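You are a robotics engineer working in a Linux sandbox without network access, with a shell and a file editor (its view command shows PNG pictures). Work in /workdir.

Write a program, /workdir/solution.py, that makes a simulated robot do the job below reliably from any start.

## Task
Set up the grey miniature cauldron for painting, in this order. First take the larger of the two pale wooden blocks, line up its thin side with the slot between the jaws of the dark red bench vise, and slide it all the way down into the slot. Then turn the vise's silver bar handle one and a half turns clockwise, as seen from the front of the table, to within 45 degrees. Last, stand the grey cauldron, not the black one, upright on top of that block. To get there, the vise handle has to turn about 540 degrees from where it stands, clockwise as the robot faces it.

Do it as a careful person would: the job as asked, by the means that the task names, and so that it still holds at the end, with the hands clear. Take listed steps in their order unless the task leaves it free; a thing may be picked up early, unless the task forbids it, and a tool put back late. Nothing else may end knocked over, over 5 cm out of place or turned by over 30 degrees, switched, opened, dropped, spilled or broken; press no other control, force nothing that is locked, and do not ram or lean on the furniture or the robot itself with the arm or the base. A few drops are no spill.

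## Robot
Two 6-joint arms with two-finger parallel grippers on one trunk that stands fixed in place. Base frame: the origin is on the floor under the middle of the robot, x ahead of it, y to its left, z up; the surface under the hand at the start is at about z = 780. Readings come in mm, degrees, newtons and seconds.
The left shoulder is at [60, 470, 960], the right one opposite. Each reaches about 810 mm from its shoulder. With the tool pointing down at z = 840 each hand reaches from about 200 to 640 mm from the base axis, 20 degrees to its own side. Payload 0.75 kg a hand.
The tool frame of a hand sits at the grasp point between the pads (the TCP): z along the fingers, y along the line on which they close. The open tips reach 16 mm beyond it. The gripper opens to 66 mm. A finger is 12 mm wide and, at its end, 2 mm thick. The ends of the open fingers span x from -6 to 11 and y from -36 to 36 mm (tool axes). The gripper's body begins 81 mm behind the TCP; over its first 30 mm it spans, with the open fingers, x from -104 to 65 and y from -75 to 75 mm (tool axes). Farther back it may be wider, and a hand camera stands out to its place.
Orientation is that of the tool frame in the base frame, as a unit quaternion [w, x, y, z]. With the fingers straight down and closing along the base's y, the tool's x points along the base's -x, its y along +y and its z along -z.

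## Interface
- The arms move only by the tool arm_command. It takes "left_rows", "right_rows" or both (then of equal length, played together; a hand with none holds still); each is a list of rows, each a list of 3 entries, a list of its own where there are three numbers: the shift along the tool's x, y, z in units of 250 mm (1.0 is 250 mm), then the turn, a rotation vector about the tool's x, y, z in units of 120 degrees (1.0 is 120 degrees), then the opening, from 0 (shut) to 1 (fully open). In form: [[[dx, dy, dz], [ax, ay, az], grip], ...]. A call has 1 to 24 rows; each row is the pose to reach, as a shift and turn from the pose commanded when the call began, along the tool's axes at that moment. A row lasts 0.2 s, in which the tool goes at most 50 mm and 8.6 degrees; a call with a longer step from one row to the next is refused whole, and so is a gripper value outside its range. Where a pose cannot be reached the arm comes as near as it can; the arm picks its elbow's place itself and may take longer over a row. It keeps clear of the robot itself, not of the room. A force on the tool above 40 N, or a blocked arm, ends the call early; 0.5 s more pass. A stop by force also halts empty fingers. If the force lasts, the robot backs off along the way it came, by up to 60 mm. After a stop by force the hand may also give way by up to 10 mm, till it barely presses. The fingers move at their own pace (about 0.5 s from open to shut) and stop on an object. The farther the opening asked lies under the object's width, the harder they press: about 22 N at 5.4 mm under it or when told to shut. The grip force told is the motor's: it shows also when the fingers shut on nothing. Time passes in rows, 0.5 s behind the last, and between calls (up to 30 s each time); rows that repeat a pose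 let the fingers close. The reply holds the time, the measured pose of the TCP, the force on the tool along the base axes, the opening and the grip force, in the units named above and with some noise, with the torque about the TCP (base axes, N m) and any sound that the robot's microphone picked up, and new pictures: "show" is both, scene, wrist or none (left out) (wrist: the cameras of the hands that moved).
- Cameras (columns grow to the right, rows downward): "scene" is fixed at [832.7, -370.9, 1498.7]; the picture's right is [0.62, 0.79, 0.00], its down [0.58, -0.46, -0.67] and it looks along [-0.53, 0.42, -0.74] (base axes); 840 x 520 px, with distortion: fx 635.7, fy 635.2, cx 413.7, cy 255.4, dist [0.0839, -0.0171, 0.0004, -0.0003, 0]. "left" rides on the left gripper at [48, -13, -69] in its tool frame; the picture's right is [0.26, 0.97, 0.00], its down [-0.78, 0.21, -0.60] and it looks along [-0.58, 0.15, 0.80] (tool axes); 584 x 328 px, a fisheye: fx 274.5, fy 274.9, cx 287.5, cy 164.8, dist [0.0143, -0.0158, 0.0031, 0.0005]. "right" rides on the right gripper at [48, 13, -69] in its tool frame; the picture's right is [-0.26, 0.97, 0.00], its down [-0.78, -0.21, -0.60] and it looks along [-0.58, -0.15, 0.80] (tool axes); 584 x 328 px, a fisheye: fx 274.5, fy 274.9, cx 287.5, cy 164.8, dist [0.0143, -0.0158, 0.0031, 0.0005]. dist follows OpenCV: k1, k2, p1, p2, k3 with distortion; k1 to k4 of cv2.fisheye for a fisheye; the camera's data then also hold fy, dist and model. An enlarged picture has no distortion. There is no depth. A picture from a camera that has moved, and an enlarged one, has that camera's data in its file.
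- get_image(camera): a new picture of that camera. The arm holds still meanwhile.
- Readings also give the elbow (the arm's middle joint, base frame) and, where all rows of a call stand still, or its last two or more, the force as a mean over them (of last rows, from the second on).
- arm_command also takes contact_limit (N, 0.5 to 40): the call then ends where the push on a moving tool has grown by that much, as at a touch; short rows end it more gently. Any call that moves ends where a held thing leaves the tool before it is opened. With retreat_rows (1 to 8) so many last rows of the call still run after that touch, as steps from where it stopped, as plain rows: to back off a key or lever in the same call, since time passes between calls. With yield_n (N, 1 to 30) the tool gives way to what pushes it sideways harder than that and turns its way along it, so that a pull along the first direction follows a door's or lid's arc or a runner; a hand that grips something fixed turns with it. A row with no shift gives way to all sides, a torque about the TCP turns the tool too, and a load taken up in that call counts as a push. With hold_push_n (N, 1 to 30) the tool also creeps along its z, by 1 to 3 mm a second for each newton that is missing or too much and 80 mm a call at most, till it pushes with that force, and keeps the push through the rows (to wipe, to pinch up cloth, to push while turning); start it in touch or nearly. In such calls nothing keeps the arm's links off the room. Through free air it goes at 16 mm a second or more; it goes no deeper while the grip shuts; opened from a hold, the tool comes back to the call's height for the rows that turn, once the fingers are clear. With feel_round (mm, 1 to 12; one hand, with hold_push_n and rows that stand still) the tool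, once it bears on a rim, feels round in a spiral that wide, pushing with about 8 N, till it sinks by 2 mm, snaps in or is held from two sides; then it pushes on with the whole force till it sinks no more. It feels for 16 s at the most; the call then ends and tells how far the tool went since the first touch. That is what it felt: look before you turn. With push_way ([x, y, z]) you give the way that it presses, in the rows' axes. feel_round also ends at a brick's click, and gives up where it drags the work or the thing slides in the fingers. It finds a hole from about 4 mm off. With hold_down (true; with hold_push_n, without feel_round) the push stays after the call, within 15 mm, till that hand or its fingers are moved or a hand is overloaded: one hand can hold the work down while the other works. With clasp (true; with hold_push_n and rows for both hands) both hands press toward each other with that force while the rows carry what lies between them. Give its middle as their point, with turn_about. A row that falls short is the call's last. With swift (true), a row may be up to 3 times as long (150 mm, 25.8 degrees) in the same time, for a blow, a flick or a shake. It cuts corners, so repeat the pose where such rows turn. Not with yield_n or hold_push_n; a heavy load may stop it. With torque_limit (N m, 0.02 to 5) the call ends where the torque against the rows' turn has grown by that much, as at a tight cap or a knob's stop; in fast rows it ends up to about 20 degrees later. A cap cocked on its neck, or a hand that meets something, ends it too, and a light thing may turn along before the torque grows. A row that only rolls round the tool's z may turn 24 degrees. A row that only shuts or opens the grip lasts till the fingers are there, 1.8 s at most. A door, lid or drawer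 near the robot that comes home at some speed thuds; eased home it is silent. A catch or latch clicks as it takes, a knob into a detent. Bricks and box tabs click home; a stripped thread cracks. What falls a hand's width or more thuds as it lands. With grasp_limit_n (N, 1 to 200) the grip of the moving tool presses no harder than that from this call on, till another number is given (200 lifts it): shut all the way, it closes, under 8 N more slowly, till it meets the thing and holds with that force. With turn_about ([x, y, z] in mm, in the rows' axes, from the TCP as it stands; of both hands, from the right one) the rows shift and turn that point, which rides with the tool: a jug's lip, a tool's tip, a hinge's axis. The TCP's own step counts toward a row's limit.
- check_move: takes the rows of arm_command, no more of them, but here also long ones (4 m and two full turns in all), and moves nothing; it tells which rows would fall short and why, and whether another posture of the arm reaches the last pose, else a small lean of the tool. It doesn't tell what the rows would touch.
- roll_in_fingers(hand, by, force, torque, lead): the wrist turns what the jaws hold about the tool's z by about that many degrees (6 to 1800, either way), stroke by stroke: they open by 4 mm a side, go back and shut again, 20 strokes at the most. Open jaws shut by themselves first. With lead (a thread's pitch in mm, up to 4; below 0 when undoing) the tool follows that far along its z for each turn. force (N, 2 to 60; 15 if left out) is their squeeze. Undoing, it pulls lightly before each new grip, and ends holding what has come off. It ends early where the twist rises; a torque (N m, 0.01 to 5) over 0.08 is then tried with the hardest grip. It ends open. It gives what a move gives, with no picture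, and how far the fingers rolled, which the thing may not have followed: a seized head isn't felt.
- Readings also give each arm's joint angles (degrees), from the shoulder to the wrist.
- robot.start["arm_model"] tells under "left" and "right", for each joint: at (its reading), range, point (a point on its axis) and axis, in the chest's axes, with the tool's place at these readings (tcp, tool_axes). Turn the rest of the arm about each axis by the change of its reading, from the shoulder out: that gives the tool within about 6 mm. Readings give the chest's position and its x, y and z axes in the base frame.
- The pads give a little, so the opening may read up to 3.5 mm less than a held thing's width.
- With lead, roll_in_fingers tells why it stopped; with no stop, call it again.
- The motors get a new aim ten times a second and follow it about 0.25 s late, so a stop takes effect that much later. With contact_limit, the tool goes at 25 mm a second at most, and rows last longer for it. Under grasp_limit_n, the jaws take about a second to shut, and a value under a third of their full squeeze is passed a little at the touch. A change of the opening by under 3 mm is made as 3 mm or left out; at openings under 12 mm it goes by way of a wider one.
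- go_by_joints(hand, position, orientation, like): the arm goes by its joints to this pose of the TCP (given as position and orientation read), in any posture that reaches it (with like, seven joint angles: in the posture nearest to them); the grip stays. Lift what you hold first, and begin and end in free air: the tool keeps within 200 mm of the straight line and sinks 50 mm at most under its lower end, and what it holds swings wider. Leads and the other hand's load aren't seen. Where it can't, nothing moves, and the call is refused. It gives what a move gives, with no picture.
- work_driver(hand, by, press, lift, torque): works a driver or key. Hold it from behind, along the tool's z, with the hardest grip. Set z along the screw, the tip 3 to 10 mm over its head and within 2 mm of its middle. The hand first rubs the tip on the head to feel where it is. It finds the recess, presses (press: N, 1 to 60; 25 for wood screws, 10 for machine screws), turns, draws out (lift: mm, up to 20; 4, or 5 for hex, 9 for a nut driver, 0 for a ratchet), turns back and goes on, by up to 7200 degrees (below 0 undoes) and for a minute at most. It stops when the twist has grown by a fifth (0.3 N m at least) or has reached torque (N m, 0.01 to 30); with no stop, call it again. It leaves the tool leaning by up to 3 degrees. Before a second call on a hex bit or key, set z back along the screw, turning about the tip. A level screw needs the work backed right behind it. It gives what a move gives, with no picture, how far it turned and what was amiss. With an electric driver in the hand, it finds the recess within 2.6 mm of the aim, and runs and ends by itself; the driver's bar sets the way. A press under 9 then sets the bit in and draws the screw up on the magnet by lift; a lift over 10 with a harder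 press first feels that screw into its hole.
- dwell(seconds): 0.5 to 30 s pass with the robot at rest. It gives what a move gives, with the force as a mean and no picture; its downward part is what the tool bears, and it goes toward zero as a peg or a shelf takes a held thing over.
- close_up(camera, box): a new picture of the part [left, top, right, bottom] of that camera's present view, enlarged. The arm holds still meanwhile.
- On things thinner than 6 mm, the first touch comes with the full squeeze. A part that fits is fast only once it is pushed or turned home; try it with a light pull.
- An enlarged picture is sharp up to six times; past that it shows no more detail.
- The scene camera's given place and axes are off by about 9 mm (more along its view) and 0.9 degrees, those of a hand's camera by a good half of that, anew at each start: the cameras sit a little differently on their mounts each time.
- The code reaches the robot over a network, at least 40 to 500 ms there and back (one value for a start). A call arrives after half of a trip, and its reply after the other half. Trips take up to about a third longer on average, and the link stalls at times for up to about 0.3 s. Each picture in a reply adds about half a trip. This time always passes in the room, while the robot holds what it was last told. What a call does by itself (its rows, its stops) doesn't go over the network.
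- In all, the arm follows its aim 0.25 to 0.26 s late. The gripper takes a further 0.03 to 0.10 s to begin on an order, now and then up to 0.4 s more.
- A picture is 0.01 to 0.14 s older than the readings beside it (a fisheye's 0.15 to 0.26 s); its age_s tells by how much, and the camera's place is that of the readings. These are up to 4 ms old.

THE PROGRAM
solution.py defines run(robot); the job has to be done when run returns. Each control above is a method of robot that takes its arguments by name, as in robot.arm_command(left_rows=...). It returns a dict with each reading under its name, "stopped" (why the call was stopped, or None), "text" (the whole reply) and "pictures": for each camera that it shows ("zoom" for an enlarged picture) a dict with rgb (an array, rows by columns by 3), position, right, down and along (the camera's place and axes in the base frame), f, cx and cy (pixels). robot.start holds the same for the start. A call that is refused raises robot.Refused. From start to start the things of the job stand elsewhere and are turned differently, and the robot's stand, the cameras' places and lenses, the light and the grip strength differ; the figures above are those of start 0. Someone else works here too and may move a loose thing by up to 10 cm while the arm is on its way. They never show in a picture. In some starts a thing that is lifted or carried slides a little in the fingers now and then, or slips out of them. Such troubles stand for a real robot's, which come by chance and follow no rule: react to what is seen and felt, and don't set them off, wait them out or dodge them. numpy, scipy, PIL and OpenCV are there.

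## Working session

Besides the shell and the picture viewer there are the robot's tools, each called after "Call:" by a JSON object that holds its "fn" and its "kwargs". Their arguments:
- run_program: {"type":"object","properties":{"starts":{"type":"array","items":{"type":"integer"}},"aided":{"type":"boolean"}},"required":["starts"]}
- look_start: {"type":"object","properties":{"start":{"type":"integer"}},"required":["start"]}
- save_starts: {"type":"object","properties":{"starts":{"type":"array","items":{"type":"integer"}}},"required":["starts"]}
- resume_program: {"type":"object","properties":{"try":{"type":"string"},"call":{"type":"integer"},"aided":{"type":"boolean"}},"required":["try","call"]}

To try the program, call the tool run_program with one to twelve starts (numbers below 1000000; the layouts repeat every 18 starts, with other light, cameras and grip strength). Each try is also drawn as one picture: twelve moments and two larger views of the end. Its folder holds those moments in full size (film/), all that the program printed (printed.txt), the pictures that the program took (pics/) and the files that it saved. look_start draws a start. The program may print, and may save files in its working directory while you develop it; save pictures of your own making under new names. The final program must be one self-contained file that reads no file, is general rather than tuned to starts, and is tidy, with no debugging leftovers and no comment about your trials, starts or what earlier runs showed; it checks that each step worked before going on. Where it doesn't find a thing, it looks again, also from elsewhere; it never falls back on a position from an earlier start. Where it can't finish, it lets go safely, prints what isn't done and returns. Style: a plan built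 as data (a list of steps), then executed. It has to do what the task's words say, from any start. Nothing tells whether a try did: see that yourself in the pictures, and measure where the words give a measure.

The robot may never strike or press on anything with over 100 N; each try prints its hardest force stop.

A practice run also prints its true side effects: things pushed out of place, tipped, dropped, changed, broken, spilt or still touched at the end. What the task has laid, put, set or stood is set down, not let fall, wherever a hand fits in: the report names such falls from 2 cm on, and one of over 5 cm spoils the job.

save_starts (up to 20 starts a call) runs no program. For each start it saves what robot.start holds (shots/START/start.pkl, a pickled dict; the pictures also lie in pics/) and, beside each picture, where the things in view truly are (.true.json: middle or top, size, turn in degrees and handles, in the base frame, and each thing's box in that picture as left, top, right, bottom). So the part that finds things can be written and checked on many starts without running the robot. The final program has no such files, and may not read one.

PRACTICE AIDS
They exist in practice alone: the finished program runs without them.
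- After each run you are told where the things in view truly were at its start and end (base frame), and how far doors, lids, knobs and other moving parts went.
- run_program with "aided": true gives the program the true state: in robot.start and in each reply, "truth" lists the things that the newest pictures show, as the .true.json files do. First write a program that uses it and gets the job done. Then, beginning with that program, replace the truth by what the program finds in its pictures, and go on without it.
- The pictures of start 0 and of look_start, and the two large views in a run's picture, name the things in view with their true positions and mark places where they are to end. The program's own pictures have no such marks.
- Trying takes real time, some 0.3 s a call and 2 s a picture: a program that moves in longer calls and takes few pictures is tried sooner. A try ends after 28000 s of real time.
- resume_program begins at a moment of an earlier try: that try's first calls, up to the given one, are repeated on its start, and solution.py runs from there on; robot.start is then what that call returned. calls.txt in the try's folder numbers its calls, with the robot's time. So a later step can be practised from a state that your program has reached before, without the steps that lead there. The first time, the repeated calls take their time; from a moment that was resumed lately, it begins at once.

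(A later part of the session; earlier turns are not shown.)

Call:
{"fn": "run_program", "kwargs": {"starts": [600001,611112,622223,633334,644445,655556,666667,677778,688889,700000,711111,722222]}}

```text
start 600001: the program ran to its end; ended at 254 s after 137 calls; force stops 0; side effects: none; picture: runs/033_start600001/film.png
truly, at the start (base frame, mm): wooden block middle [410.0, -50.0, 800.0], turned -90.0 degrees; vise jaws top [631.0, -80.0, 810.0], turned -90.0 degrees; vise handle middle [531.0, -80.0, 824.0], turned to 0.0 degrees (shut -1440.0, open 3720.0); miniature cauldron middle [410.0, -170.0, 804.0], turned -90.0 degrees; grey cauldron bail middle [428.0, -170.0, 813.0], turned to -115.0 degrees (shut -115.0, open 115.0); blank card tag middle [525.0, -265.0, 780.0], turned -87.0 degrees; craft stick middle [559.0, -198.0, 781.0], turned 2.0 degrees; craft stick middle [555.0, -182.0, 781.0], turned 1.0 degrees; rubber stamp middle [600.0, -250.0, 818.0], turned -85.0 degrees; craft stick middle [559.0, -166.0, 781.0], turned -1.0 degrees; craft stick middle [555.0, -150.0, 781.0], turned -2.0 degrees; wooden disc middle [538.0, 180.0, 785.0], turned -90.0 degrees; ink pad middle [595.0, -410.0, 788.0], turned -90.0 degrees; vise jaw middle [605.0, -80.0, 824.0], slid to 0.0 (shut 31.0, open -12.0); short dowel middle [600.0, 112.0, 784.0], turned 2.0 degrees; short dowel middle [606.0, 92.0, 784.0], turned -1.0 degrees
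truly, at the end (base frame, mm): wooden block middle [632.0, -81.0, 830.0], turned -90.0 degrees; vise jaws top [631.0, -80.0, 810.0], turned -90.0 degrees; vise handle middle [536.0, -80.0, 824.0], turned to 549.1 degrees (shut -1440.0, open 3720.0); miniature cauldron middle [635.0, -82.0, 874.0], turned -149.0 degrees; blank card tag middle [525.0, -265.0, 780.0], turned -87.0 degrees; wooden disc middle [538.0, 180.0, 785.0], turned -90.0 degrees; rubber stamp middle [600.0, -250.0, 818.0], turned -85.0 degrees; craft stick middle [559.0, -198.0, 781.0], turned 2.0 degrees; craft stick middle [555.0, -182.0, 781.0], turned 1.0 degrees; ink pad middle [595.0, -410.0, 788.0], turned -90.0 degrees; craft stick middle [559.0, -166.0, 781.0], turned -1.0 degrees; craft stick middle [555.0, -150.0, 781.0], turned -2.0 degrees; right outlet switch middle [590.0, -535.0, 824.0], turned to 12.0 degrees (shut -12.0, open 12.0); grey cauldron bail middle [644.0, -97.0, 883.0], turned to -115.0 degrees (shut -115.0, open 115.0); short dowel middle [600.0, 112.0, 784.0], turned 2.0 degrees; vise jaw middle [610.0, -80.0, 824.0], slid to 4.6 (shut 31.0, open -12.0)
truly, parts that move: vise handle turns from -1440 (shut) to 3720 (open) degrees: 0 at the start, 0 to 549.1 on the way, 549.1 at the end; grey cauldron bail turns from -115 (shut) to 115 (open) degrees: -115 at the start, -115 to -115 on the way, -115 at the end; vise jaw slides from 31 (shut) to -12 (open) mm: 0 at the start, 0 to 4.6 on the way, 4.6 at the end; turntable plate turns from 0 (shut) to 360 (open) degrees: -0 at the start, -0 to -0 on the way, -0 at the end; sanding disc turns from 0 (shut) to 360 (open) degrees: 0 at the start, 0 to 0 on the way, 0 at the end; right outlet switch turns from -12 (shut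) to 12 (open) degrees: 12 at the start, 12 to 12 on the way, 12 at the end
Done. The handle has turned 549 degrees.

start 611112: the program ran to its end; ended at 272 s after 141 calls; force stops 0; side effects: none; picture: runs/033_start611112/film.png
truly, at the start (base frame, mm): wooden block middle [410.0, -50.0, 800.0], turned -90.0 degrees; vise jaws top [631.0, -80.0, 810.0], turned -90.0 degrees; vise handle middle [531.0, -80.0, 824.0], turned to 0.0 degrees (shut -1440.0, open 3720.0); miniature cauldron middle [410.0, -170.0, 804.0], turned -90.0 degrees; grey cauldron bail middle [428.0, -170.0, 813.0], turned to -115.0 degrees (shut -115.0, open 115.0); blank card tag middle [525.0, -265.0, 780.0], turned -87.0 degrees; craft stick middle [559.0, -198.0, 781.0], turned 2.0 degrees; craft stick middle [555.0, -182.0, 781.0], turned 1.0 degrees; rubber stamp middle [600.0, -250.0, 818.0], turned -85.0 degrees; craft stick middle [559.0, -166.0, 781.0], turned -1.0 degrees; craft stick middle [555.0, -150.0, 781.0], turned -2.0 degrees; ink pad middle [595.0, -410.0, 788.0], turned -90.0 degrees; vise jaw middle [605.0, -80.0, 824.0], slid to 0.0 (shut 31.0, open -12.0); wooden disc middle [538.0, 180.0, 785.0], turned -90.0 degrees; sanding disc middle [736.0, -280.0, 860.0], turned to 0.0 degrees (shut 0.0, open 360.0); short dowel middle [600.0, 112.0, 784.0], turned 2.0 degrees
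truly, at the end (base frame, mm): wooden block middle [632.0, -79.0, 830.0], turned -90.0 degrees; vise jaws top [631.0, -80.0, 810.0], turned -90.0 degrees; vise handle middle [536.0, -80.0, 824.0], turned to 543.6 degrees (shut -1440.0, open 3720.0); miniature cauldron middle [635.0, -81.0, 874.0], turned -150.0 degrees; blank card tag middle [525.0, -265.0, 780.0], turned -87.0 degrees; wooden disc middle [538.0, 180.0, 785.0], turned -90.0 degrees; rubber stamp middle [600.0, -250.0, 818.0], turned -85.0 degrees; craft stick middle [559.0, -198.0, 781.0], turned 2.0 degrees; ink pad middle [595.0, -410.0, 788.0], turned -90.0 degrees; craft stick middle [555.0, -182.0, 781.0], turned 1.0 degrees; craft stick middle [559.0, -166.0, 781.0], turned -1.0 degrees; craft stick middle [555.0, -150.0, 781.0], turned -2.0 degrees; grey cauldron bail middle [644.0, -96.0, 883.0], turned to -115.0 degrees (shut -115.0, open 115.0); short dowel middle [600.0, 112.0, 784.0], turned 2.0 degrees; vise jaw middle [610.0, -80.0, 824.0], slid to 4.5 (shut 31.0, open -12.0); wooden cube middle [615.0, 515.0, 795.0], turned -105.0 degrees
truly, parts that move: vise handle turns from -1440 (shut) to 3720 (open) degrees: 0 at the start, 0 to 543.6 on the way, 543.6 at the end; grey cauldron bail turns from -115 (shut) to 115 (open) degrees: -115 at the start, -115 to -115 on the way, -115 at the end; vise jaw slides from 31 (shut) to -12 (open) mm: 0 at the start, 0 to 4.5 on the way, 4.5 at the end; sanding disc turns from 0 (shut) to 360 (open) degrees: 0 at the start, 0 to 0 on the way, 0 at the end; turntable plate turns from 0 (shut) to 360 (open) degrees: -0 at the start, -0 to -0 on the way, -0 at the end; right outlet switch turns from -12 (shut) to 12 (open) degrees: 12 at the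 start, 12 to 12 on the way, 12 at the end
Done. The handle has turned 544 degrees.

start 622223: the program ran to its end; ended at 303 s after 141 calls; force stops 0; side effects: none; picture: runs/033_start622223/film.png
truly, at the start (base frame, mm): wooden block middle [410.0, 150.0, 800.0], turned -90.0 degrees; vise jaws top [631.0, 120.0, 810.0], turned -90.0 degrees; vise handle middle [531.0, 120.0, 824.0], turned to 0.0 degrees (shut -1440.0, open 3720.0); miniature cauldron middle [410.0, 30.0, 804.0], turned -90.0 degrees; grey cauldron bail middle [428.0, 30.0, 813.0], turned to -115.0 degrees (shut -115.0, open 115.0); blank card tag middle [525.0, -65.0, 780.0], turned -87.0 degrees; craft stick middle [559.0, 2.0, 781.0], turned 2.0 degrees; craft stick middle [555.0, 18.0, 781.0], turned 1.0 degrees; rubber stamp middle [600.0, -50.0, 818.0], turned -85.0 degrees; craft stick middle [559.0, 34.0, 781.0], turned -1.0 degrees; craft stick middle [555.0, 50.0, 781.0], turned -2.0 degrees; wooden disc middle [538.0, 380.0, 785.0], turned -90.0 degrees; vise jaw middle [605.0, 120.0, 824.0], slid to 0.0 (shut 31.0, open -12.0); short dowel middle [600.0, 312.0, 784.0], turned 2.0 degrees; short dowel middle [606.0, 292.0, 784.0], turned -1.0 degrees; short dowel middle [612.0, 272.0, 784.0], turned -4.0 degrees
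truly, at the end (base frame, mm): wooden block middle [632.0, 119.0, 830.0], turned -90.0 degrees; vise jaws top [631.0, 120.0, 810.0], turned -90.0 degrees; vise handle middle [536.0, 120.0, 824.0], turned to 529.9 degrees (shut -1440.0, open 3720.0); miniature cauldron middle [635.0, 120.0, 874.0], turned -33.0 degrees; wooden disc middle [538.0, 380.0, 785.0], turned -90.0 degrees; right outlet switch middle [590.0, -335.0, 824.0], turned to 12.0 degrees (shut -12.0, open 12.0); ink pad middle [595.0, -210.0, 788.0], turned -90.0 degrees; short dowel middle [600.0, 312.0, 784.0], turned 2.0 degrees; short dowel middle [606.0, 292.0, 784.0], turned -1.0 degrees; short dowel middle [612.0, 272.0, 784.0], turned -4.0 degrees; grey cauldron bail middle [645.0, 135.0, 883.0], turned to -115.0 degrees (shut -115.0, open 115.0); vise jaw middle [609.0, 120.0, 824.0], slid to 4.4 (shut 31.0, open -12.0); blank card tag middle [525.0, -65.0, 780.0], turned -87.0 degrees; craft stick middle [555.0, 50.0, 781.0], turned -2.0 degrees; rubber stamp middle [600.0, -50.0, 818.0], turned -85.0 degrees; craft stick middle [559.0, 34.0, 781.0], turned -1.0 degrees
truly, parts that move: vise handle turns from -1440 (shut) to 3720 (open) degrees: 0 at the start, 0 to 532.1 on the way, 529.9 at the end; grey cauldron bail turns from -115 (shut) to 115 (open) degrees: -115 at the start, -115 to -115 on the way, -115 at the end; vise jaw slides from 31 (shut) to -12 (open) mm: 0 at the start, 0 to 4.4 on the way, 4.4 at the end; right outlet switch turns from -12 (shut) to 12 (open) degrees: 12 at the start, 12 to 12 on the way, 12 at the end; sanding disc turns from 0 (shut) to 360 (open) degrees: 0 at the start, 0 to 0 on the way, 0 at the end; turntable plate turns from 0 (shut) to 360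 (open) degrees: -0 at the start, -0 to -0 on the way, -0 at the end; sander switch turns from -12 (shut) to 12 (open) degrees: -12 at the start, -12 to -12 on the way, -12 at the end
Done. The handle has turned 530 degrees.

start 633334: the program ran to its end; ended at 256 s after 142 calls; force stops 0; side effects: none; picture: runs/033_start633334/film.png
truly, at the start (base frame, mm): wooden block middle [410.0, -50.0, 800.0], turned -90.0 degrees; vise jaws top [631.0, -80.0, 810.0], turned -90.0 degrees; vise handle middle [531.0, -80.0, 824.0], turned to 0.0 degrees (shut -1440.0, open 3720.0); miniature cauldron middle [410.0, -170.0, 804.0], turned -90.0 degrees; grey cauldron bail middle [428.0, -170.0, 813.0], turned to -115.0 degrees (shut -115.0, open 115.0); blank card tag middle [525.0, -265.0, 780.0], turned -87.0 degrees; craft stick middle [555.0, -182.0, 781.0], turned 1.0 degrees; craft stick middle [559.0, -198.0, 781.0], turned 2.0 degrees; craft stick middle [559.0, -166.0, 781.0], turned -1.0 degrees; craft stick middle [555.0, -150.0, 781.0], turned -2.0 degrees; rubber stamp middle [600.0, -250.0, 818.0], turned -85.0 degrees; vise jaw middle [605.0, -80.0, 824.0], slid to 0.0 (shut 31.0, open -12.0); ink pad middle [595.0, -410.0, 788.0], turned -90.0 degrees; wooden disc middle [538.0, 180.0, 785.0], turned -90.0 degrees; sanding disc middle [736.0, -280.0, 860.0], turned to 0.0 degrees (shut 0.0, open 360.0); short dowel middle [600.0, 112.0, 784.0], turned 2.0 degrees
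truly, at the end (base frame, mm): wooden block middle [632.0, -80.0, 830.0], turned -90.0 degrees; vise jaws top [631.0, -80.0, 810.0], turned -90.0 degrees; vise handle middle [536.0, -80.0, 824.0], turned to 547.8 degrees (shut -1440.0, open 3720.0); miniature cauldron middle [636.0, -80.0, 874.0], turned -144.0 degrees; blank card tag middle [525.0, -265.0, 780.0], turned -87.0 degrees; wooden disc middle [538.0, 180.0, 785.0], turned -90.0 degrees; rubber stamp middle [600.0, -250.0, 818.0], turned -85.0 degrees; craft stick middle [559.0, -198.0, 781.0], turned 2.0 degrees; ink pad middle [595.0, -410.0, 788.0], turned -90.0 degrees; craft stick middle [555.0, -182.0, 781.0], turned 1.0 degrees; craft stick middle [559.0, -166.0, 781.0], turned -1.0 degrees; craft stick middle [555.0, -150.0, 781.0], turned -2.0 degrees; right outlet switch middle [590.0, -535.0, 824.0], turned to 12.0 degrees (shut -12.0, open 12.0); grey cauldron bail middle [647.0, -94.0, 883.0], turned to -115.0 degrees (shut -115.0, open 115.0); vise jaw middle [610.0, -80.0, 824.0], slid to 4.6 (shut 31.0, open -12.0); short dowel middle [600.0, 112.0, 784.0], turned 2.0 degrees
truly, parts that move: vise handle turns from -1440 (shut) to 3720 (open) degrees: 0 at the start, 0 to 547.8 on the way, 547.8 at the end; grey cauldron bail turns from -115 (shut) to 115 (open) degrees: -115 at the start, -115 to -115 on the way, -115 at the end; vise jaw slides from 31 (shut) to -12 (open) mm: 0 at the start, 0 to 4.6 on the way, 4.6 at the end; sanding disc turns from 0 (shut) to 360 (open) degrees: 0 at the start, 0 to 0 on the way, 0 at the end; turntable plate turns from 0 (shut) to 360 (open) degrees: -0 at the start, -0 to -0 on the way, -0 at the end; right outlet switch turns from -12 (shut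) to 12 (open) degrees: 12 at the start, 12 to 12 on the way, 12 at the end
Done. The handle has turned 548 degrees.

start 644445: the program ran to its end; ended at 281 s after 141 calls; force stops 0; side effects: none; picture: runs/033_start644445/film.png
truly, at the start (base frame, mm): wooden block middle [410.0, -50.0, 800.0], turned -90.0 degrees; vise jaws top [631.0, -80.0, 810.0], turned -90.0 degrees; vise handle middle [531.0, -80.0, 824.0], turned to 0.0 degrees (shut -1440.0, open 3720.0); miniature cauldron middle [410.0, -170.0, 804.0], turned -90.0 degrees; wooden disc middle [538.0, 180.0, 785.0], turned -90.0 degrees; grey cauldron bail middle [428.0, -170.0, 813.0], turned to -115.0 degrees (shut -115.0, open 115.0); short dowel middle [600.0, 112.0, 784.0], turned 2.0 degrees; short dowel middle [606.0, 92.0, 784.0], turned -1.0 degrees; short dowel middle [612.0, 72.0, 784.0], turned -4.0 degrees; vise jaw middle [605.0, -80.0, 824.0], slid to 0.0 (shut 31.0, open -12.0); blank card tag middle [525.0, -265.0, 780.0], turned -87.0 degrees; craft stick middle [559.0, -198.0, 781.0], turned 2.0 degrees; craft stick middle [555.0, -182.0, 781.0], turned 1.0 degrees; craft stick middle [555.0, -150.0, 781.0], turned -2.0 degrees; rubber stamp middle [600.0, -250.0, 818.0], turned -85.0 degrees; craft stick middle [559.0, -166.0, 781.0], turned -1.0 degrees
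truly, at the end (base frame, mm): wooden block middle [632.0, -80.0, 830.0], turned -90.0 degrees; vise jaws top [631.0, -80.0, 810.0], turned -90.0 degrees; vise handle middle [536.0, -80.0, 824.0], turned to 555.3 degrees (shut -1440.0, open 3720.0); miniature cauldron middle [636.0, -83.0, 874.0], turned -153.0 degrees; blank card tag middle [525.0, -265.0, 780.0], turned -87.0 degrees; wooden disc middle [538.0, 180.0, 785.0], turned -90.0 degrees; rubber stamp middle [600.0, -250.0, 818.0], turned -85.0 degrees; craft stick middle [559.0, -198.0, 781.0], turned 2.0 degrees; craft stick middle [555.0, -182.0, 781.0], turned 1.0 degrees; ink pad middle [595.0, -410.0, 788.0], turned -90.0 degrees; craft stick middle [559.0, -166.0, 781.0], turned -1.0 degrees; craft stick middle [555.0, -150.0, 781.0], turned -2.0 degrees; right outlet switch middle [590.0, -535.0, 824.0], turned to 12.0 degrees (shut -12.0, open 12.0); grey cauldron bail middle [644.0, -99.0, 883.0], turned to -115.0 degrees (shut -115.0, open 115.0); short dowel middle [600.0, 112.0, 784.0], turned 2.0 degrees; vise jaw middle [610.0, -80.0, 824.0], slid to 4.6 (shut 31.0, open -12.0)
truly, parts that move: vise handle turns from -1440 (shut) to 3720 (open) degrees: 0 at the start, 0 to 555.3 on the way, 555.3 at the end; grey cauldron bail turns from -115 (shut) to 115 (open) degrees: -115 at the start, -115 to -115 on the way, -115 at the end; vise jaw slides from 31 (shut) to -12 (open) mm: 0 at the start, 0 to 4.6 on the way, 4.6 at the end; turntable plate turns from 0 (shut) to 360 (open) degrees: -0 at the start, -0 to -0 on the way, -0 at the end; sanding disc turns from 0 (shut) to 360 (open) degrees: 0 at the start, 0 to 0 on the way, 0 at the end; right outlet switch turns from -12 (shut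) to 12 (open) degrees: 12 at the start, 12 to 12 on the way, 12 at the end
Done. The handle has turned 555 degrees.

start 655556: the program ran to its end; ended at 277 s after 144 calls; force stops 0; side effects: none; picture: runs/033_start655556/film.png
truly, at the start (base frame, mm): wooden block middle [410.0, -50.0, 800.0], turned -90.0 degrees; vise jaws top [631.0, -80.0, 810.0], turned -90.0 degrees; vise handle middle [531.0, -80.0, 824.0], turned to 0.0 degrees (shut -1440.0, open 3720.0); miniature cauldron middle [410.0, -170.0, 804.0], turned -90.0 degrees; grey cauldron bail middle [428.0, -170.0, 813.0], turned to -115.0 degrees (shut -115.0, open 115.0); blank card tag middle [525.0, -265.0, 780.0], turned -87.0 degrees; craft stick middle [559.0, -198.0, 781.0], turned 2.0 degrees; craft stick middle [555.0, -182.0, 781.0], turned 1.0 degrees; rubber stamp middle [600.0, -250.0, 818.0], turned -85.0 degrees; craft stick middle [559.0, -166.0, 781.0], turned -1.0 degrees; craft stick middle [555.0, -150.0, 781.0], turned -2.0 degrees; wooden disc middle [538.0, 180.0, 785.0], turned -90.0 degrees; vise jaw middle [605.0, -80.0, 824.0], slid to 0.0 (shut 31.0, open -12.0); short dowel middle [600.0, 112.0, 784.0], turned 2.0 degrees; short dowel middle [606.0, 92.0, 784.0], turned -1.0 degrees; short dowel middle [612.0, 72.0, 784.0], turned -4.0 degrees
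truly, at the end (base frame, mm): wooden block middle [633.0, -82.0, 830.0], turned -90.0 degrees; vise jaws top [631.0, -80.0, 810.0], turned -90.0 degrees; vise handle middle [536.0, -80.0, 824.0], turned to 548.1 degrees (shut -1440.0, open 3720.0); miniature cauldron middle [634.0, -82.0, 874.0], turned -155.0 degrees; blank card tag middle [525.0, -265.0, 780.0], turned -87.0 degrees; wooden disc middle [538.0, 180.0, 785.0], turned -90.0 degrees; rubber stamp middle [600.0, -250.0, 818.0], turned -85.0 degrees; craft stick middle [559.0, -198.0, 781.0], turned 2.0 degrees; ink pad middle [595.0, -410.0, 788.0], turned -90.0 degrees; craft stick middle [555.0, -182.0, 781.0], turned 1.0 degrees; craft stick middle [559.0, -166.0, 781.0], turned -1.0 degrees; craft stick middle [555.0, -150.0, 781.0], turned -2.0 degrees; grey cauldron bail middle [642.0, -98.0, 883.0], turned to -115.0 degrees (shut -115.0, open 115.0); short dowel middle [600.0, 112.0, 784.0], turned 2.0 degrees; wooden cube middle [615.0, 515.0, 795.0], turned -105.0 degrees; vise jaw middle [610.0, -80.0, 824.0], slid to 4.6 (shut 31.0, open -12.0)
truly, parts that move: vise handle turns from -1440 (shut) to 3720 (open) degrees: 0 at the start, 0 to 548.1 on the way, 548.1 at the end; grey cauldron bail turns from -115 (shut) to 115 (open) degrees: -115 at the start, -115 to -115 on the way, -115 at the end; vise jaw slides from 31 (shut) to -12 (open) mm: 0 at the start, 0 to 4.6 on the way, 4.6 at the end; turntable plate turns from 0 (shut) to 360 (open) degrees: -0 at the start, -0 to -0 on the way, -0 at the end; sanding disc turns from 0 (shut) to 360 (open) degrees: 0 at the start, 0 to 0 on the way, 0 at the end; right outlet switch turns from -12 (shut) to 12 (open) degrees: 12 at the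 start, 12 to 12 on the way, 12 at the end
Done. The handle has turned 548 degrees.

start 666667: the program ran to its end; ended at 274 s after 155 calls; force stops 0; side effects: none; picture: runs/033_start666667/film.png
truly, at the start (base frame, mm): wooden block middle [410.0, 150.0, 800.0], turned -90.0 degrees; vise jaws top [631.0, 120.0, 810.0], turned -90.0 degrees; vise handle middle [531.0, 120.0, 824.0], turned to 0.0 degrees (shut -1440.0, open 3720.0); miniature cauldron middle [410.0, 30.0, 804.0], turned -90.0 degrees; grey cauldron bail middle [428.0, 30.0, 813.0], turned to -115.0 degrees (shut -115.0, open 115.0); blank card tag middle [525.0, -65.0, 780.0], turned -87.0 degrees; craft stick middle [555.0, 18.0, 781.0], turned 1.0 degrees; craft stick middle [559.0, 2.0, 781.0], turned 2.0 degrees; craft stick middle [559.0, 34.0, 781.0], turned -1.0 degrees; craft stick middle [555.0, 50.0, 781.0], turned -2.0 degrees; rubber stamp middle [600.0, -50.0, 818.0], turned -85.0 degrees; wooden disc middle [538.0, 380.0, 785.0], turned -90.0 degrees; vise jaw middle [605.0, 120.0, 824.0], slid to 0.0 (shut 31.0, open -12.0); ink pad middle [595.0, -210.0, 788.0], turned -90.0 degrees; short dowel middle [600.0, 312.0, 784.0], turned 2.0 degrees; short dowel middle [606.0, 292.0, 784.0], turned -1.0 degrees
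truly, at the end (base frame, mm): wooden block middle [632.0, 120.0, 830.0], turned -90.0 degrees; vise jaws top [631.0, 120.0, 810.0], turned -90.0 degrees; vise handle middle [536.0, 120.0, 824.0], turned to 527.1 degrees (shut -1440.0, open 3720.0); miniature cauldron middle [630.0, 122.0, 874.0], turned -89.0 degrees; wooden disc middle [538.0, 380.0, 785.0], turned -90.0 degrees; right outlet switch middle [590.0, -335.0, 824.0], turned to 12.0 degrees (shut -12.0, open 12.0); ink pad middle [595.0, -210.0, 788.0], turned -90.0 degrees; short dowel middle [600.0, 312.0, 784.0], turned 2.0 degrees; short dowel middle [606.0, 292.0, 784.0], turned -1.0 degrees; short dowel middle [612.0, 272.0, 784.0], turned -4.0 degrees; vise jaw middle [609.0, 120.0, 824.0], slid to 4.4 (shut 31.0, open -12.0); grey cauldron bail middle [648.0, 122.0, 883.0], turned to -115.0 degrees (shut -115.0, open 115.0); blank card tag middle [525.0, -65.0, 780.0], turned -87.0 degrees; craft stick middle [555.0, 50.0, 781.0], turned -2.0 degrees; craft stick middle [559.0, 34.0, 781.0], turned -1.0 degrees; rubber stamp middle [600.0, -50.0, 818.0], turned -85.0 degrees
truly, parts that move: vise handle turns from -1440 (shut) to 3720 (open) degrees: 0 at the start, 0 to 539.3 on the way, 527.1 at the end; grey cauldron bail turns from -115 (shut) to 115 (open) degrees: -115 at the start, -115 to -115 on the way, -115 at the end; vise jaw slides from 31 (shut) to -12 (open) mm: 0 at the start, 0 to 4.5 on the way, 4.4 at the end; right outlet switch turns from -12 (shut) to 12 (open) degrees: 12 at the start, 12 to 12 on the way, 12 at the end; sanding disc turns from 0 (shut) to 360 (open) degrees: 0 at the start, 0 to 0 on the way, 0 at the end; turntable plate turns from 0 (shut) to 360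 (open) degrees: -0 at the start, -0 to -0 on the way, -0 at the end; sander switch turns from -12 (shut) to 12 (open) degrees: -12 at the start, -12 to -12 on the way, -12 at the end
Done. The handle has turned 527 degrees.

start 677778: the program ran to its end; ended at 266 s after 140 calls; force stops 0; side effects: none; picture: runs/033_start677778/film.png
truly, at the start (base frame, mm): wooden block middle [410.0, 150.0, 800.0], turned -90.0 degrees; vise jaws top [631.0, 120.0, 810.0], turned -90.0 degrees; vise handle middle [531.0, 120.0, 824.0], turned to 0.0 degrees (shut -1440.0, open 3720.0); miniature cauldron middle [410.0, 30.0, 804.0], turned -90.0 degrees; grey cauldron bail middle [428.0, 30.0, 813.0], turned to -115.0 degrees (shut -115.0, open 115.0); blank card tag middle [525.0, -65.0, 780.0], turned -87.0 degrees; craft stick middle [559.0, 2.0, 781.0], turned 2.0 degrees; craft stick middle [555.0, 18.0, 781.0], turned 1.0 degrees; craft stick middle [559.0, 34.0, 781.0], turned -1.0 degrees; craft stick middle [555.0, 50.0, 781.0], turned -2.0 degrees; rubber stamp middle [600.0, -50.0, 818.0], turned -85.0 degrees; vise jaw middle [605.0, 120.0, 824.0], slid to 0.0 (shut 31.0, open -12.0); ink pad middle [595.0, -210.0, 788.0], turned -90.0 degrees; sanding disc middle [736.0, -80.0, 860.0], turned to 0.0 degrees (shut 0.0, open 360.0); wooden disc middle [538.0, 380.0, 785.0], turned -90.0 degrees
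truly, at the end (base frame, mm): wooden block middle [632.0, 119.0, 830.0], turned -90.0 degrees; vise jaws top [631.0, 120.0, 810.0], turned -90.0 degrees; vise handle middle [536.0, 120.0, 824.0], turned to 526.6 degrees (shut -1440.0, open 3720.0); miniature cauldron middle [637.0, 119.0, 874.0], turned -32.0 degrees; wooden disc middle [538.0, 380.0, 785.0], turned -90.0 degrees; right outlet switch middle [590.0, -335.0, 824.0], turned to 12.0 degrees (shut -12.0, open 12.0); ink pad middle [595.0, -210.0, 788.0], turned -90.0 degrees; short dowel middle [600.0, 312.0, 784.0], turned 2.0 degrees; short dowel middle [606.0, 292.0, 784.0], turned -1.0 degrees; short dowel middle [612.0, 272.0, 784.0], turned -4.0 degrees; grey cauldron bail middle [646.0, 134.0, 883.0], turned to -115.0 degrees (shut -115.0, open 115.0); vise jaw middle [609.0, 120.0, 824.0], slid to 4.4 (shut 31.0, open -12.0); blank card tag middle [525.0, -65.0, 780.0], turned -87.0 degrees; craft stick middle [555.0, 50.0, 781.0], turned -2.0 degrees; rubber stamp middle [600.0, -50.0, 818.0], turned -85.0 degrees; craft stick middle [559.0, 34.0, 781.0], turned -1.0 degrees
truly, parts that move: vise handle turns from -1440 (shut) to 3720 (open) degrees: 0 at the start, 0 to 537.1 on the way, 526.6 at the end; grey cauldron bail turns from -115 (shut) to 115 (open) degrees: -115 at the start, -115 to -115 on the way, -115 at the end; vise jaw slides from 31 (shut) to -12 (open) mm: 0 at the start, 0 to 4.5 on the way, 4.4 at the end; sanding disc turns from 0 (shut) to 360 (open) degrees: 0 at the start, 0 to 0 on the way, 0 at the end; right outlet switch turns from -12 (shut) to 12 (open) degrees: 12 at the start, 12 to 12 on the way, 12 at the end; turntable plate turns from 0 (shut) to 360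 (open) degrees: -0 at the start, -0 to -0 on the way, -0 at the end; sander switch turns from -12 (shut) to 12 (open) degrees: -12 at the start, -12 to -12 on the way, -12 at the end
Done. The handle has turned 527 degrees.

start 688889: the program ran to its end; ended at 286 s after 140 calls; force stops 0; side effects: none; picture: runs/033_start688889/film.png
truly, at the start (base frame, mm): wooden block middle [410.0, -50.0, 800.0], turned -90.0 degrees; vise jaws top [631.0, -80.0, 810.0], turned -90.0 degrees; vise handle middle [531.0, -80.0, 824.0], turned to 0.0 degrees (shut -1440.0, open 3720.0); miniature cauldron middle [410.0, -170.0, 804.0], turned -90.0 degrees; grey cauldron bail middle [428.0, -170.0, 813.0], turned to -115.0 degrees (shut -115.0, open 115.0); wooden disc middle [538.0, 180.0, 785.0], turned -90.0 degrees; short dowel middle [600.0, 112.0, 784.0], turned 2.0 degrees; short dowel middle [606.0, 92.0, 784.0], turned -1.0 degrees; short dowel middle [612.0, 72.0, 784.0], turned -4.0 degrees; vise jaw middle [605.0, -80.0, 824.0], slid to 0.0 (shut 31.0, open -12.0); blank card tag middle [525.0, -265.0, 780.0], turned -87.0 degrees; craft stick middle [555.0, -182.0, 781.0], turned 1.0 degrees; craft stick middle [555.0, -150.0, 781.0], turned -2.0 degrees; craft stick middle [559.0, -166.0, 781.0], turned -1.0 degrees; craft stick middle [559.0, -198.0, 781.0], turned 2.0 degrees; rubber stamp middle [600.0, -250.0, 818.0], turned -85.0 degrees
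truly, at the end (base frame, mm): wooden block middle [632.0, -80.0, 830.0], turned -90.0 degrees; vise jaws top [631.0, -80.0, 810.0], turned -90.0 degrees; vise handle middle [536.0, -80.0, 824.0], turned to 551.1 degrees (shut -1440.0, open 3720.0); miniature cauldron middle [636.0, -83.0, 874.0], turned -154.0 degrees; blank card tag middle [525.0, -265.0, 780.0], turned -87.0 degrees; wooden disc middle [538.0, 180.0, 785.0], turned -90.0 degrees; rubber stamp middle [600.0, -250.0, 818.0], turned -85.0 degrees; craft stick middle [559.0, -198.0, 781.0], turned 2.0 degrees; craft stick middle [555.0, -182.0, 781.0], turned 1.0 degrees; ink pad middle [595.0, -410.0, 788.0], turned -90.0 degrees; craft stick middle [559.0, -166.0, 781.0], turned -1.0 degrees; craft stick middle [555.0, -150.0, 781.0], turned -2.0 degrees; grey cauldron bail middle [644.0, -99.0, 883.0], turned to -115.0 degrees (shut -115.0, open 115.0); short dowel middle [600.0, 112.0, 784.0], turned 2.0 degrees; vise jaw middle [610.0, -80.0, 824.0], slid to 4.6 (shut 31.0, open -12.0); short dowel middle [606.0, 92.0, 784.0], turned -1.0 degrees
truly, parts that move: vise handle turns from -1440 (shut) to 3720 (open) degrees: 0 at the start, 0 to 551.1 on the way, 551.1 at the end; grey cauldron bail turns from -115 (shut) to 115 (open) degrees: -115 at the start, -115 to -115 on the way, -115 at the end; vise jaw slides from 31 (shut) to -12 (open) mm: 0 at the start, 0 to 4.6 on the way, 4.6 at the end; turntable plate turns from 0 (shut) to 360 (open) degrees: -0 at the start, -0 to -0 on the way, -0 at the end; sanding disc turns from 0 (shut) to 360 (open) degrees: 0 at the start, 0 to 0 on the way, 0 at the end; right outlet switch turns from -12 (shut) to 12 (open) degrees: 12 at the start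, 12 to 12 on the way, 12 at the end
Done. The handle has turned 551 degrees.

start 700000: the program ran to its end; ended at 257 s after 149 calls; force stops 0; side effects: none; picture: runs/033_start700000/film.png
truly, at the start (base frame, mm): wooden block middle [410.0, -50.0, 800.0], turned -90.0 degrees; vise jaws top [631.0, -80.0, 810.0], turned -90.0 degrees; vise handle middle [531.0, -80.0, 824.0], turned to 0.0 degrees (shut -1440.0, open 3720.0); miniature cauldron middle [410.0, -170.0, 804.0], turned -90.0 degrees; grey cauldron bail middle [428.0, -170.0, 813.0], turned to -115.0 degrees (shut -115.0, open 115.0); wooden disc middle [538.0, 180.0, 785.0], turned -90.0 degrees; blank card tag middle [525.0, -265.0, 780.0], turned -87.0 degrees; short dowel middle [600.0, 112.0, 784.0], turned 2.0 degrees; craft stick middle [555.0, -182.0, 781.0], turned 1.0 degrees; craft stick middle [555.0, -150.0, 781.0], turned -2.0 degrees; short dowel middle [606.0, 92.0, 784.0], turned -1.0 degrees; craft stick middle [559.0, -166.0, 781.0], turned -1.0 degrees; craft stick middle [559.0, -198.0, 781.0], turned 2.0 degrees; vise jaw middle [605.0, -80.0, 824.0], slid to 0.0 (shut 31.0, open -12.0); short dowel middle [612.0, 72.0, 784.0], turned -4.0 degrees; rubber stamp middle [600.0, -250.0, 818.0], turned -85.0 degrees
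truly, at the end (base frame, mm): wooden block middle [632.0, -81.0, 830.0], turned -90.0 degrees; vise jaws top [631.0, -80.0, 810.0], turned -90.0 degrees; vise handle middle [536.0, -80.0, 824.0], turned to 550.3 degrees (shut -1440.0, open 3720.0); miniature cauldron middle [636.0, -81.0, 874.0], turned -140.0 degrees; blank card tag middle [525.0, -265.0, 780.0], turned -87.0 degrees; wooden disc middle [538.0, 180.0, 785.0], turned -90.0 degrees; rubber stamp middle [600.0, -250.0, 818.0], turned -85.0 degrees; craft stick middle [559.0, -198.0, 781.0], turned 2.0 degrees; ink pad middle [595.0, -410.0, 788.0], turned -90.0 degrees; craft stick middle [555.0, -182.0, 781.0], turned 1.0 degrees; craft stick middle [559.0, -166.0, 781.0], turned -1.0 degrees; craft stick middle [555.0, -150.0, 781.0], turned -2.0 degrees; right outlet switch middle [590.0, -535.0, 824.0], turned to 12.0 degrees (shut -12.0, open 12.0); short dowel middle [600.0, 112.0, 784.0], turned 2.0 degrees; grey cauldron bail middle [648.0, -95.0, 883.0], turned to -115.0 degrees (shut -115.0, open 115.0); vise jaw middle [610.0, -80.0, 824.0], slid to 4.6 (shut 31.0, open -12.0)
truly, parts that move: vise handle turns from -1440 (shut) to 3720 (open) degrees: 0 at the start, 0 to 550.3 on the way, 550.3 at the end; grey cauldron bail turns from -115 (shut) to 115 (open) degrees: -115 at the start, -115 to -115 on the way, -115 at the end; vise jaw slides from 31 (shut) to -12 (open) mm: 0 at the start, 0 to 4.6 on the way, 4.6 at the end; turntable plate turns from 0 (shut) to 360 (open) degrees: -0 at the start, -0 to -0 on the way, -0 at the end; sanding disc turns from 0 (shut) to 360 (open) degrees: 0 at the start, 0 to 0 on the way, 0 at the end; right outlet switch turns from -12 (shut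) to 12 (open) degrees: 12 at the start, 12 to 12 on the way, 12 at the end
Done. The handle has turned 550 degrees.

start 711111: the program ran to its end; ended at 281 s after 144 calls; force stops 0; side effects: none; picture: runs/033_start711111/film.png
truly, at the start (base frame, mm): wooden block middle [410.0, -50.0, 800.0], turned -90.0 degrees; vise jaws top [631.0, -80.0, 810.0], turned -90.0 degrees; vise handle middle [531.0, -80.0, 824.0], turned to 0.0 degrees (shut -1440.0, open 3720.0); miniature cauldron middle [410.0, -170.0, 804.0], turned -90.0 degrees; grey cauldron bail middle [428.0, -170.0, 813.0], turned to -115.0 degrees (shut -115.0, open 115.0); wooden disc middle [538.0, 180.0, 785.0], turned -90.0 degrees; short dowel middle [600.0, 112.0, 784.0], turned 2.0 degrees; short dowel middle [606.0, 92.0, 784.0], turned -1.0 degrees; short dowel middle [612.0, 72.0, 784.0], turned -4.0 degrees; vise jaw middle [605.0, -80.0, 824.0], slid to 0.0 (shut 31.0, open -12.0); blank card tag middle [525.0, -265.0, 780.0], turned -87.0 degrees; craft stick middle [555.0, -182.0, 781.0], turned 1.0 degrees; craft stick middle [555.0, -150.0, 781.0], turned -2.0 degrees; craft stick middle [559.0, -166.0, 781.0], turned -1.0 degrees; craft stick middle [559.0, -198.0, 781.0], turned 2.0 degrees; rubber stamp middle [600.0, -250.0, 818.0], turned -85.0 degrees
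truly, at the end (base frame, mm): wooden block middle [632.0, -79.0, 830.0], turned -90.0 degrees; vise jaws top [631.0, -80.0, 810.0], turned -90.0 degrees; vise handle middle [536.0, -80.0, 824.0], turned to 541.9 degrees (shut -1440.0, open 3720.0); miniature cauldron middle [636.0, -76.0, 874.0], turned -148.0 degrees; blank card tag middle [525.0, -265.0, 780.0], turned -87.0 degrees; wooden disc middle [538.0, 180.0, 785.0], turned -90.0 degrees; craft stick middle [559.0, -198.0, 781.0], turned 2.0 degrees; rubber stamp middle [600.0, -250.0, 818.0], turned -85.0 degrees; craft stick middle [555.0, -182.0, 781.0], turned 1.0 degrees; ink pad middle [595.0, -410.0, 788.0], turned -90.0 degrees; craft stick middle [559.0, -166.0, 781.0], turned -1.0 degrees; craft stick middle [555.0, -150.0, 781.0], turned -2.0 degrees; short dowel middle [600.0, 112.0, 784.0], turned 2.0 degrees; grey cauldron bail middle [645.0, -91.0, 883.0], turned to -115.0 degrees (shut -115.0, open 115.0); vise jaw middle [610.0, -80.0, 824.0], slid to 4.5 (shut 31.0, open -12.0); short dowel middle [606.0, 92.0, 784.0], turned -1.0 degrees
truly, parts that move: vise handle turns from -1440 (shut) to 3720 (open) degrees: 0 at the start, 0 to 541.9 on the way, 541.9 at the end; grey cauldron bail turns from -115 (shut) to 115 (open) degrees: -115 at the start, -115 to -115 on the way, -115 at the end; vise jaw slides from 31 (shut) to -12 (open) mm: 0 at the start, 0 to 4.5 on the way, 4.5 at the end; turntable plate turns from 0 (shut) to 360 (open) degrees: -0 at the start, -0 to -0 on the way, -0 at the end; sanding disc turns from 0 (shut) to 360 (open) degrees: 0 at the start, 0 to 0 on the way, 0 at the end; right outlet switch turns from -12 (shut) to 12 (open) degrees: 12 at the start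, 12 to 12 on the way, 12 at the end
Setback: there is no clear way for the arm.
Done. The handle has turned 542 degrees.

start 722222: the program ran to its end; ended at 281 s after 139 calls; force stops 0; side effects: none; picture: runs/033_start722222/film.png
truly, at the start (base frame, mm): wooden block middle [410.0, 150.0, 800.0], turned -90.0 degrees; vise jaws top [631.0, 120.0, 810.0], turned -90.0 degrees; vise handle middle [531.0, 120.0, 824.0], turned to 0.0 degrees (shut -1440.0, open 3720.0); miniature cauldron middle [410.0, 30.0, 804.0], turned -90.0 degrees; grey cauldron bail middle [428.0, 30.0, 813.0], turned to -115.0 degrees (shut -115.0, open 115.0); blank card tag middle [525.0, -65.0, 780.0], turned -87.0 degrees; craft stick middle [559.0, 2.0, 781.0], turned 2.0 degrees; craft stick middle [555.0, 18.0, 781.0], turned 1.0 degrees; wooden disc middle [538.0, 380.0, 785.0], turned -90.0 degrees; craft stick middle [559.0, 34.0, 781.0], turned -1.0 degrees; craft stick middle [555.0, 50.0, 781.0], turned -2.0 degrees; rubber stamp middle [600.0, -50.0, 818.0], turned -85.0 degrees; short dowel middle [600.0, 312.0, 784.0], turned 2.0 degrees; short dowel middle [606.0, 292.0, 784.0], turned -1.0 degrees; ink pad middle [595.0, -210.0, 788.0], turned -90.0 degrees; vise jaw middle [605.0, 120.0, 824.0], slid to 0.0 (shut 31.0, open -12.0)
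truly, at the end (base frame, mm): wooden block middle [632.0, 120.0, 830.0], turned -90.0 degrees; vise jaws top [631.0, 120.0, 810.0], turned -90.0 degrees; vise handle middle [536.0, 120.0, 824.0], turned to 533.3 degrees (shut -1440.0, open 3720.0); miniature cauldron middle [636.0, 120.0, 874.0], turned -32.0 degrees; wooden disc middle [538.0, 380.0, 785.0], turned -90.0 degrees; right outlet switch middle [590.0, -335.0, 824.0], turned to 12.0 degrees (shut -12.0, open 12.0); ink pad middle [595.0, -210.0, 788.0], turned -90.0 degrees; short dowel middle [600.0, 312.0, 784.0], turned 2.0 degrees; short dowel middle [606.0, 292.0, 784.0], turned -1.0 degrees; short dowel middle [612.0, 272.0, 784.0], turned -4.0 degrees; grey cauldron bail middle [645.0, 135.0, 883.0], turned to -115.0 degrees (shut -115.0, open 115.0); vise jaw middle [609.0, 120.0, 824.0], slid to 4.4 (shut 31.0, open -12.0); blank card tag middle [525.0, -65.0, 780.0], turned -87.0 degrees; craft stick middle [555.0, 50.0, 781.0], turned -2.0 degrees; rubber stamp middle [600.0, -50.0, 818.0], turned -85.0 degrees; craft stick middle [559.0, 34.0, 781.0], turned -1.0 degrees
truly, parts that move: vise handle turns from -1440 (shut) to 3720 (open) degrees: 0 at the start, 0 to 536.4 on the way, 533.3 at the end; grey cauldron bail turns from -115 (shut) to 115 (open) degrees: -115 at the start, -115 to -115 on the way, -115 at the end; vise jaw slides from 31 (shut) to -12 (open) mm: 0 at the start, 0 to 4.5 on the way, 4.4 at the end; right outlet switch turns from -12 (shut) to 12 (open) degrees: 12 at the start, 12 to 12 on the way, 12 at the end; sanding disc turns from 0 (shut) to 360 (open) degrees: 0 at the start, 0 to 0 on the way, 0 at the end; turntable plate turns from 0 (shut) to 360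 (open) degrees: -0 at the start, -0 to -0 on the way, -0 at the end; sander switch turns from -12 (shut) to 12 (open) degrees: -12 at the start, -12 to -12 on the way, -12 at the end
Done. The handle has turned 533 degrees.
```

View /workdir/runs/033_start711111/film.png

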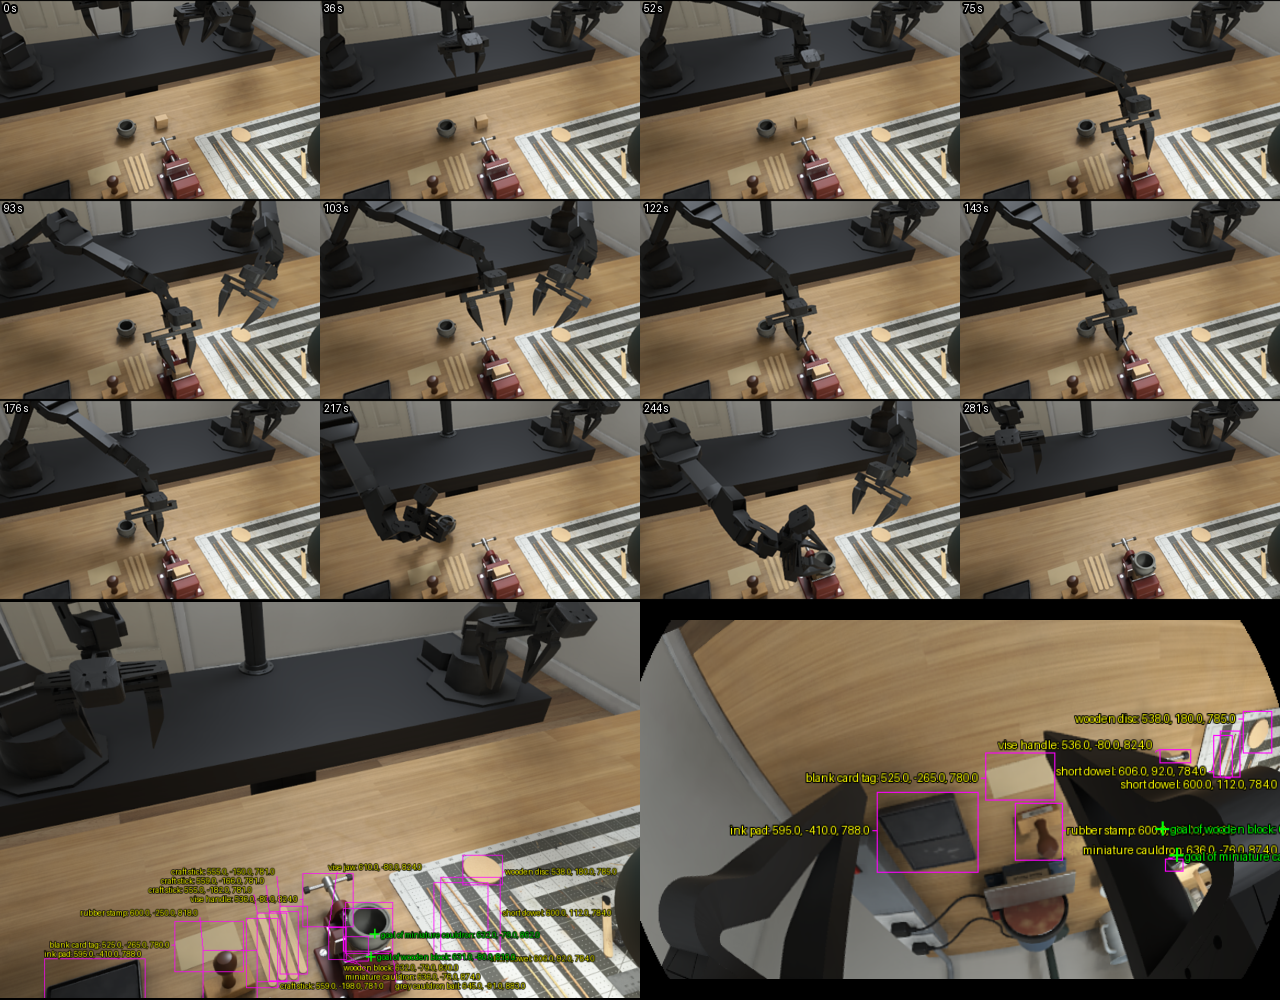

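```bash
cd /workdir && awk '{printf "%s:%s:%s ", $1, $2, substr($4,1,5)} END {print ""}' runs/033_start711111/calls.txt; python3 - <<'E'
import glob, cv2, numpy as np
ims=[]
for r in ('655556','666667','711111'):
    fs=sorted(glob.glob('runs/033_start%s/pics/*zoom.png'%r))[-2:]
    ims.append(np.vstack([cv2.resize(cv2.imread(f),(380,380),interpolation=cv2.INTER_AREA) for f in fs]))
cv2.imwrite('pics/a.png',np.hstack(ims))
E
```

```text
1:1.4:go_by 2:2.7:dwell 3:3.9:go_by 4:5.2:dwell 5:5.4:get_i 6:5.8:get_i 7:6.9:get_i 8:7.2:get_i 9:27.2:arm_c 10:29.1:arm_c 11:29.3:get_i 12:31.7:arm_c 13:31.9:get_i 14:35.5:arm_c 15:35.7:get_i 16:39.7:arm_c 17:39.9:get_i 18:40.5:close 19:44.0:arm_c 20:44.2:get_i 21:52.5:arm_c 22:52.7:get_i 23:53.2:close 24:61.0:arm_c 25:61.2:get_i 26:63.4:arm_c 27:63.6:get_i 28:65.8:arm_c 29:67.6:arm_c 30:69.3:arm_c 31:69.5:get_i 32:74.9:arm_c 33:76.0:arm_c 34:80.0:arm_c 35:80.2:get_i 36:80.9:close 37:83.5:arm_c 38:83.7:get_i 39:84.3:close 40:87.0:arm_c 41:87.3:get_i 42:87.9:close 43:90.3:arm_c 44:90.5:get_i 45:91.1:close 46:92.7:arm_c 47:92.9:get_i 48:93.5:close 49:95.1:arm_c 50:95.3:get_i 51:96.1:close 52:97.9:arm_c 53:100.0:arm_c 54:101.6:arm_c 55:103.2:arm_c 56:103.4:get_i 57:103.8:close 58:104.5:close 59:108.6:arm_c 60:111.4:arm_c 61:111.6:get_i 62:114.2:arm_c 63:114.4:get_i 64:114.9:close 65:118.2:arm_c 66:122.0:arm_c 67:123.9:arm_c 68:125.2:arm_c 69:125.4:get_i 70:127.8:arm_c 71:133.2:arm_c 72:135.1:arm_c 73:136.7:arm_c 74:136.9:get_i 75:139.1:arm_c 76:142.8:arm_c 77:144.8:arm_c 78:146.1:arm_c 79:146.3:get_i 80:149.1:arm_c 81:154.4:arm_c 82:156.3:arm_c 83:157.9:arm_c 84:158.1:get_i 85:160.4:arm_c 86:164.4:arm_c 87:166.3:arm_c 88:168.2:arm_c 89:168.4:get_i 90:170.9:arm_c 91:176.3:arm_c 92:178.2:arm_c 93:179.9:arm_c 94:180.1:get_i 95:183.6:arm_c 96:183.8:get_i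 97:187.4:arm_c 98:187.6:get_i 99:188.1:close 100:205.7:arm_c 101:206.6:arm_c 102:207.9:arm_c 103:208.1:get_i 104:210.7:arm_c 105:210.9:get_i 106:213.2:arm_c 107:215.0:arm_c 108:216.7:arm_c 109:216.9:get_i 110:223.0:arm_c 111:226.9:arm_c 112:227.2:get_i 113:228.1:close 114:231.6:arm_c 115:231.8:get_i 116:232.7:close 117:234.6:arm_c 118:235.7:arm_c 119:236.8:arm_c 120:237.9:arm_c 121:239.0:arm_c 122:240.4:arm_c 123:241.6:arm_c 124:241.8:get_i 125:242.5:close 126:244.4:arm_c 127:245.5:arm_c 128:246.6:arm_c 129:246.8:get_i 130:247.4:close 131:249.4:arm_c 132:251.9:arm_c 133:253.9:dwell 134:255.2:arm_c 135:257.2:arm_c 136:264.2:arm_c 137:266.7:arm_c 138:266.9:get_i 139:270.8:arm_c 140:271.0:get_i 141:271.5:close 142:272.1:close 143:277.2:arm_c 144:281.1:arm_c 
```

View /workdir/pics/a.png

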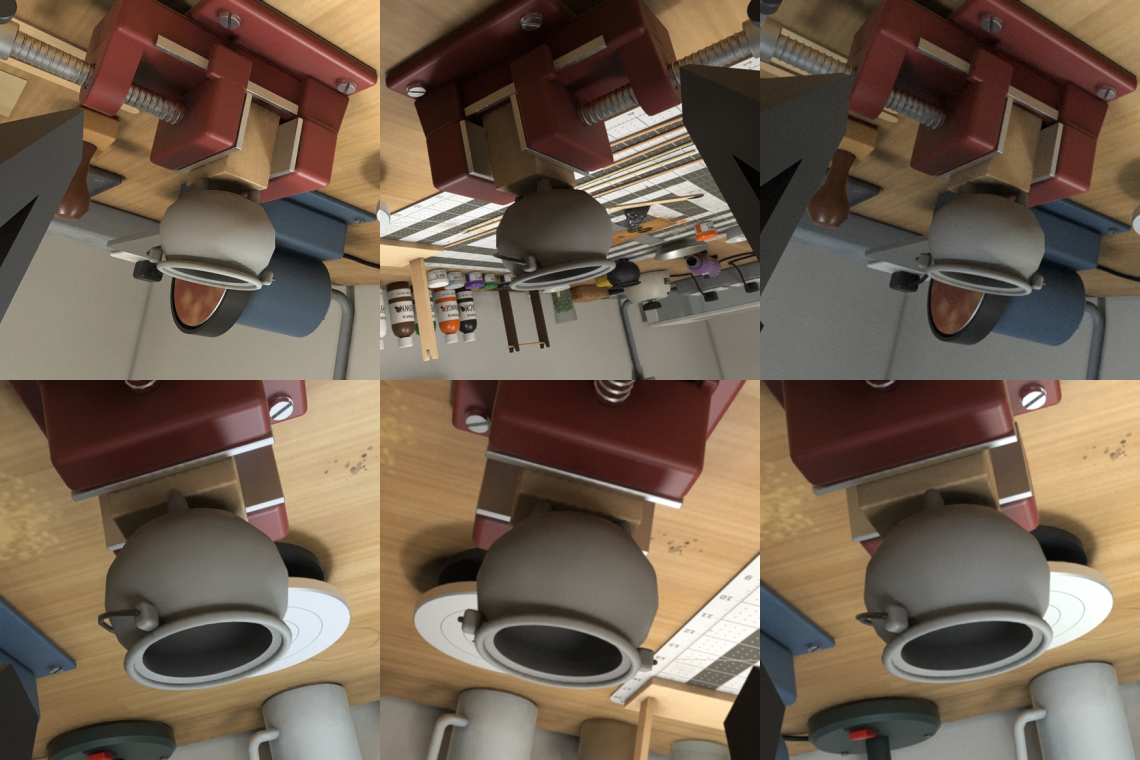

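```bash
cd /workdir && cmp solution.py runs/033_start722222/solution.py && echo "solution.py is the tested file" && grep -h . runs/033_*/printed.txt | sed 's/[0-9]\+/N/' | sort | uniq -c
```

```text
solution.py is the tested file
     12 Done. The handle has turned N degrees.
      1 Setback: there is no clear way for the arm.
```

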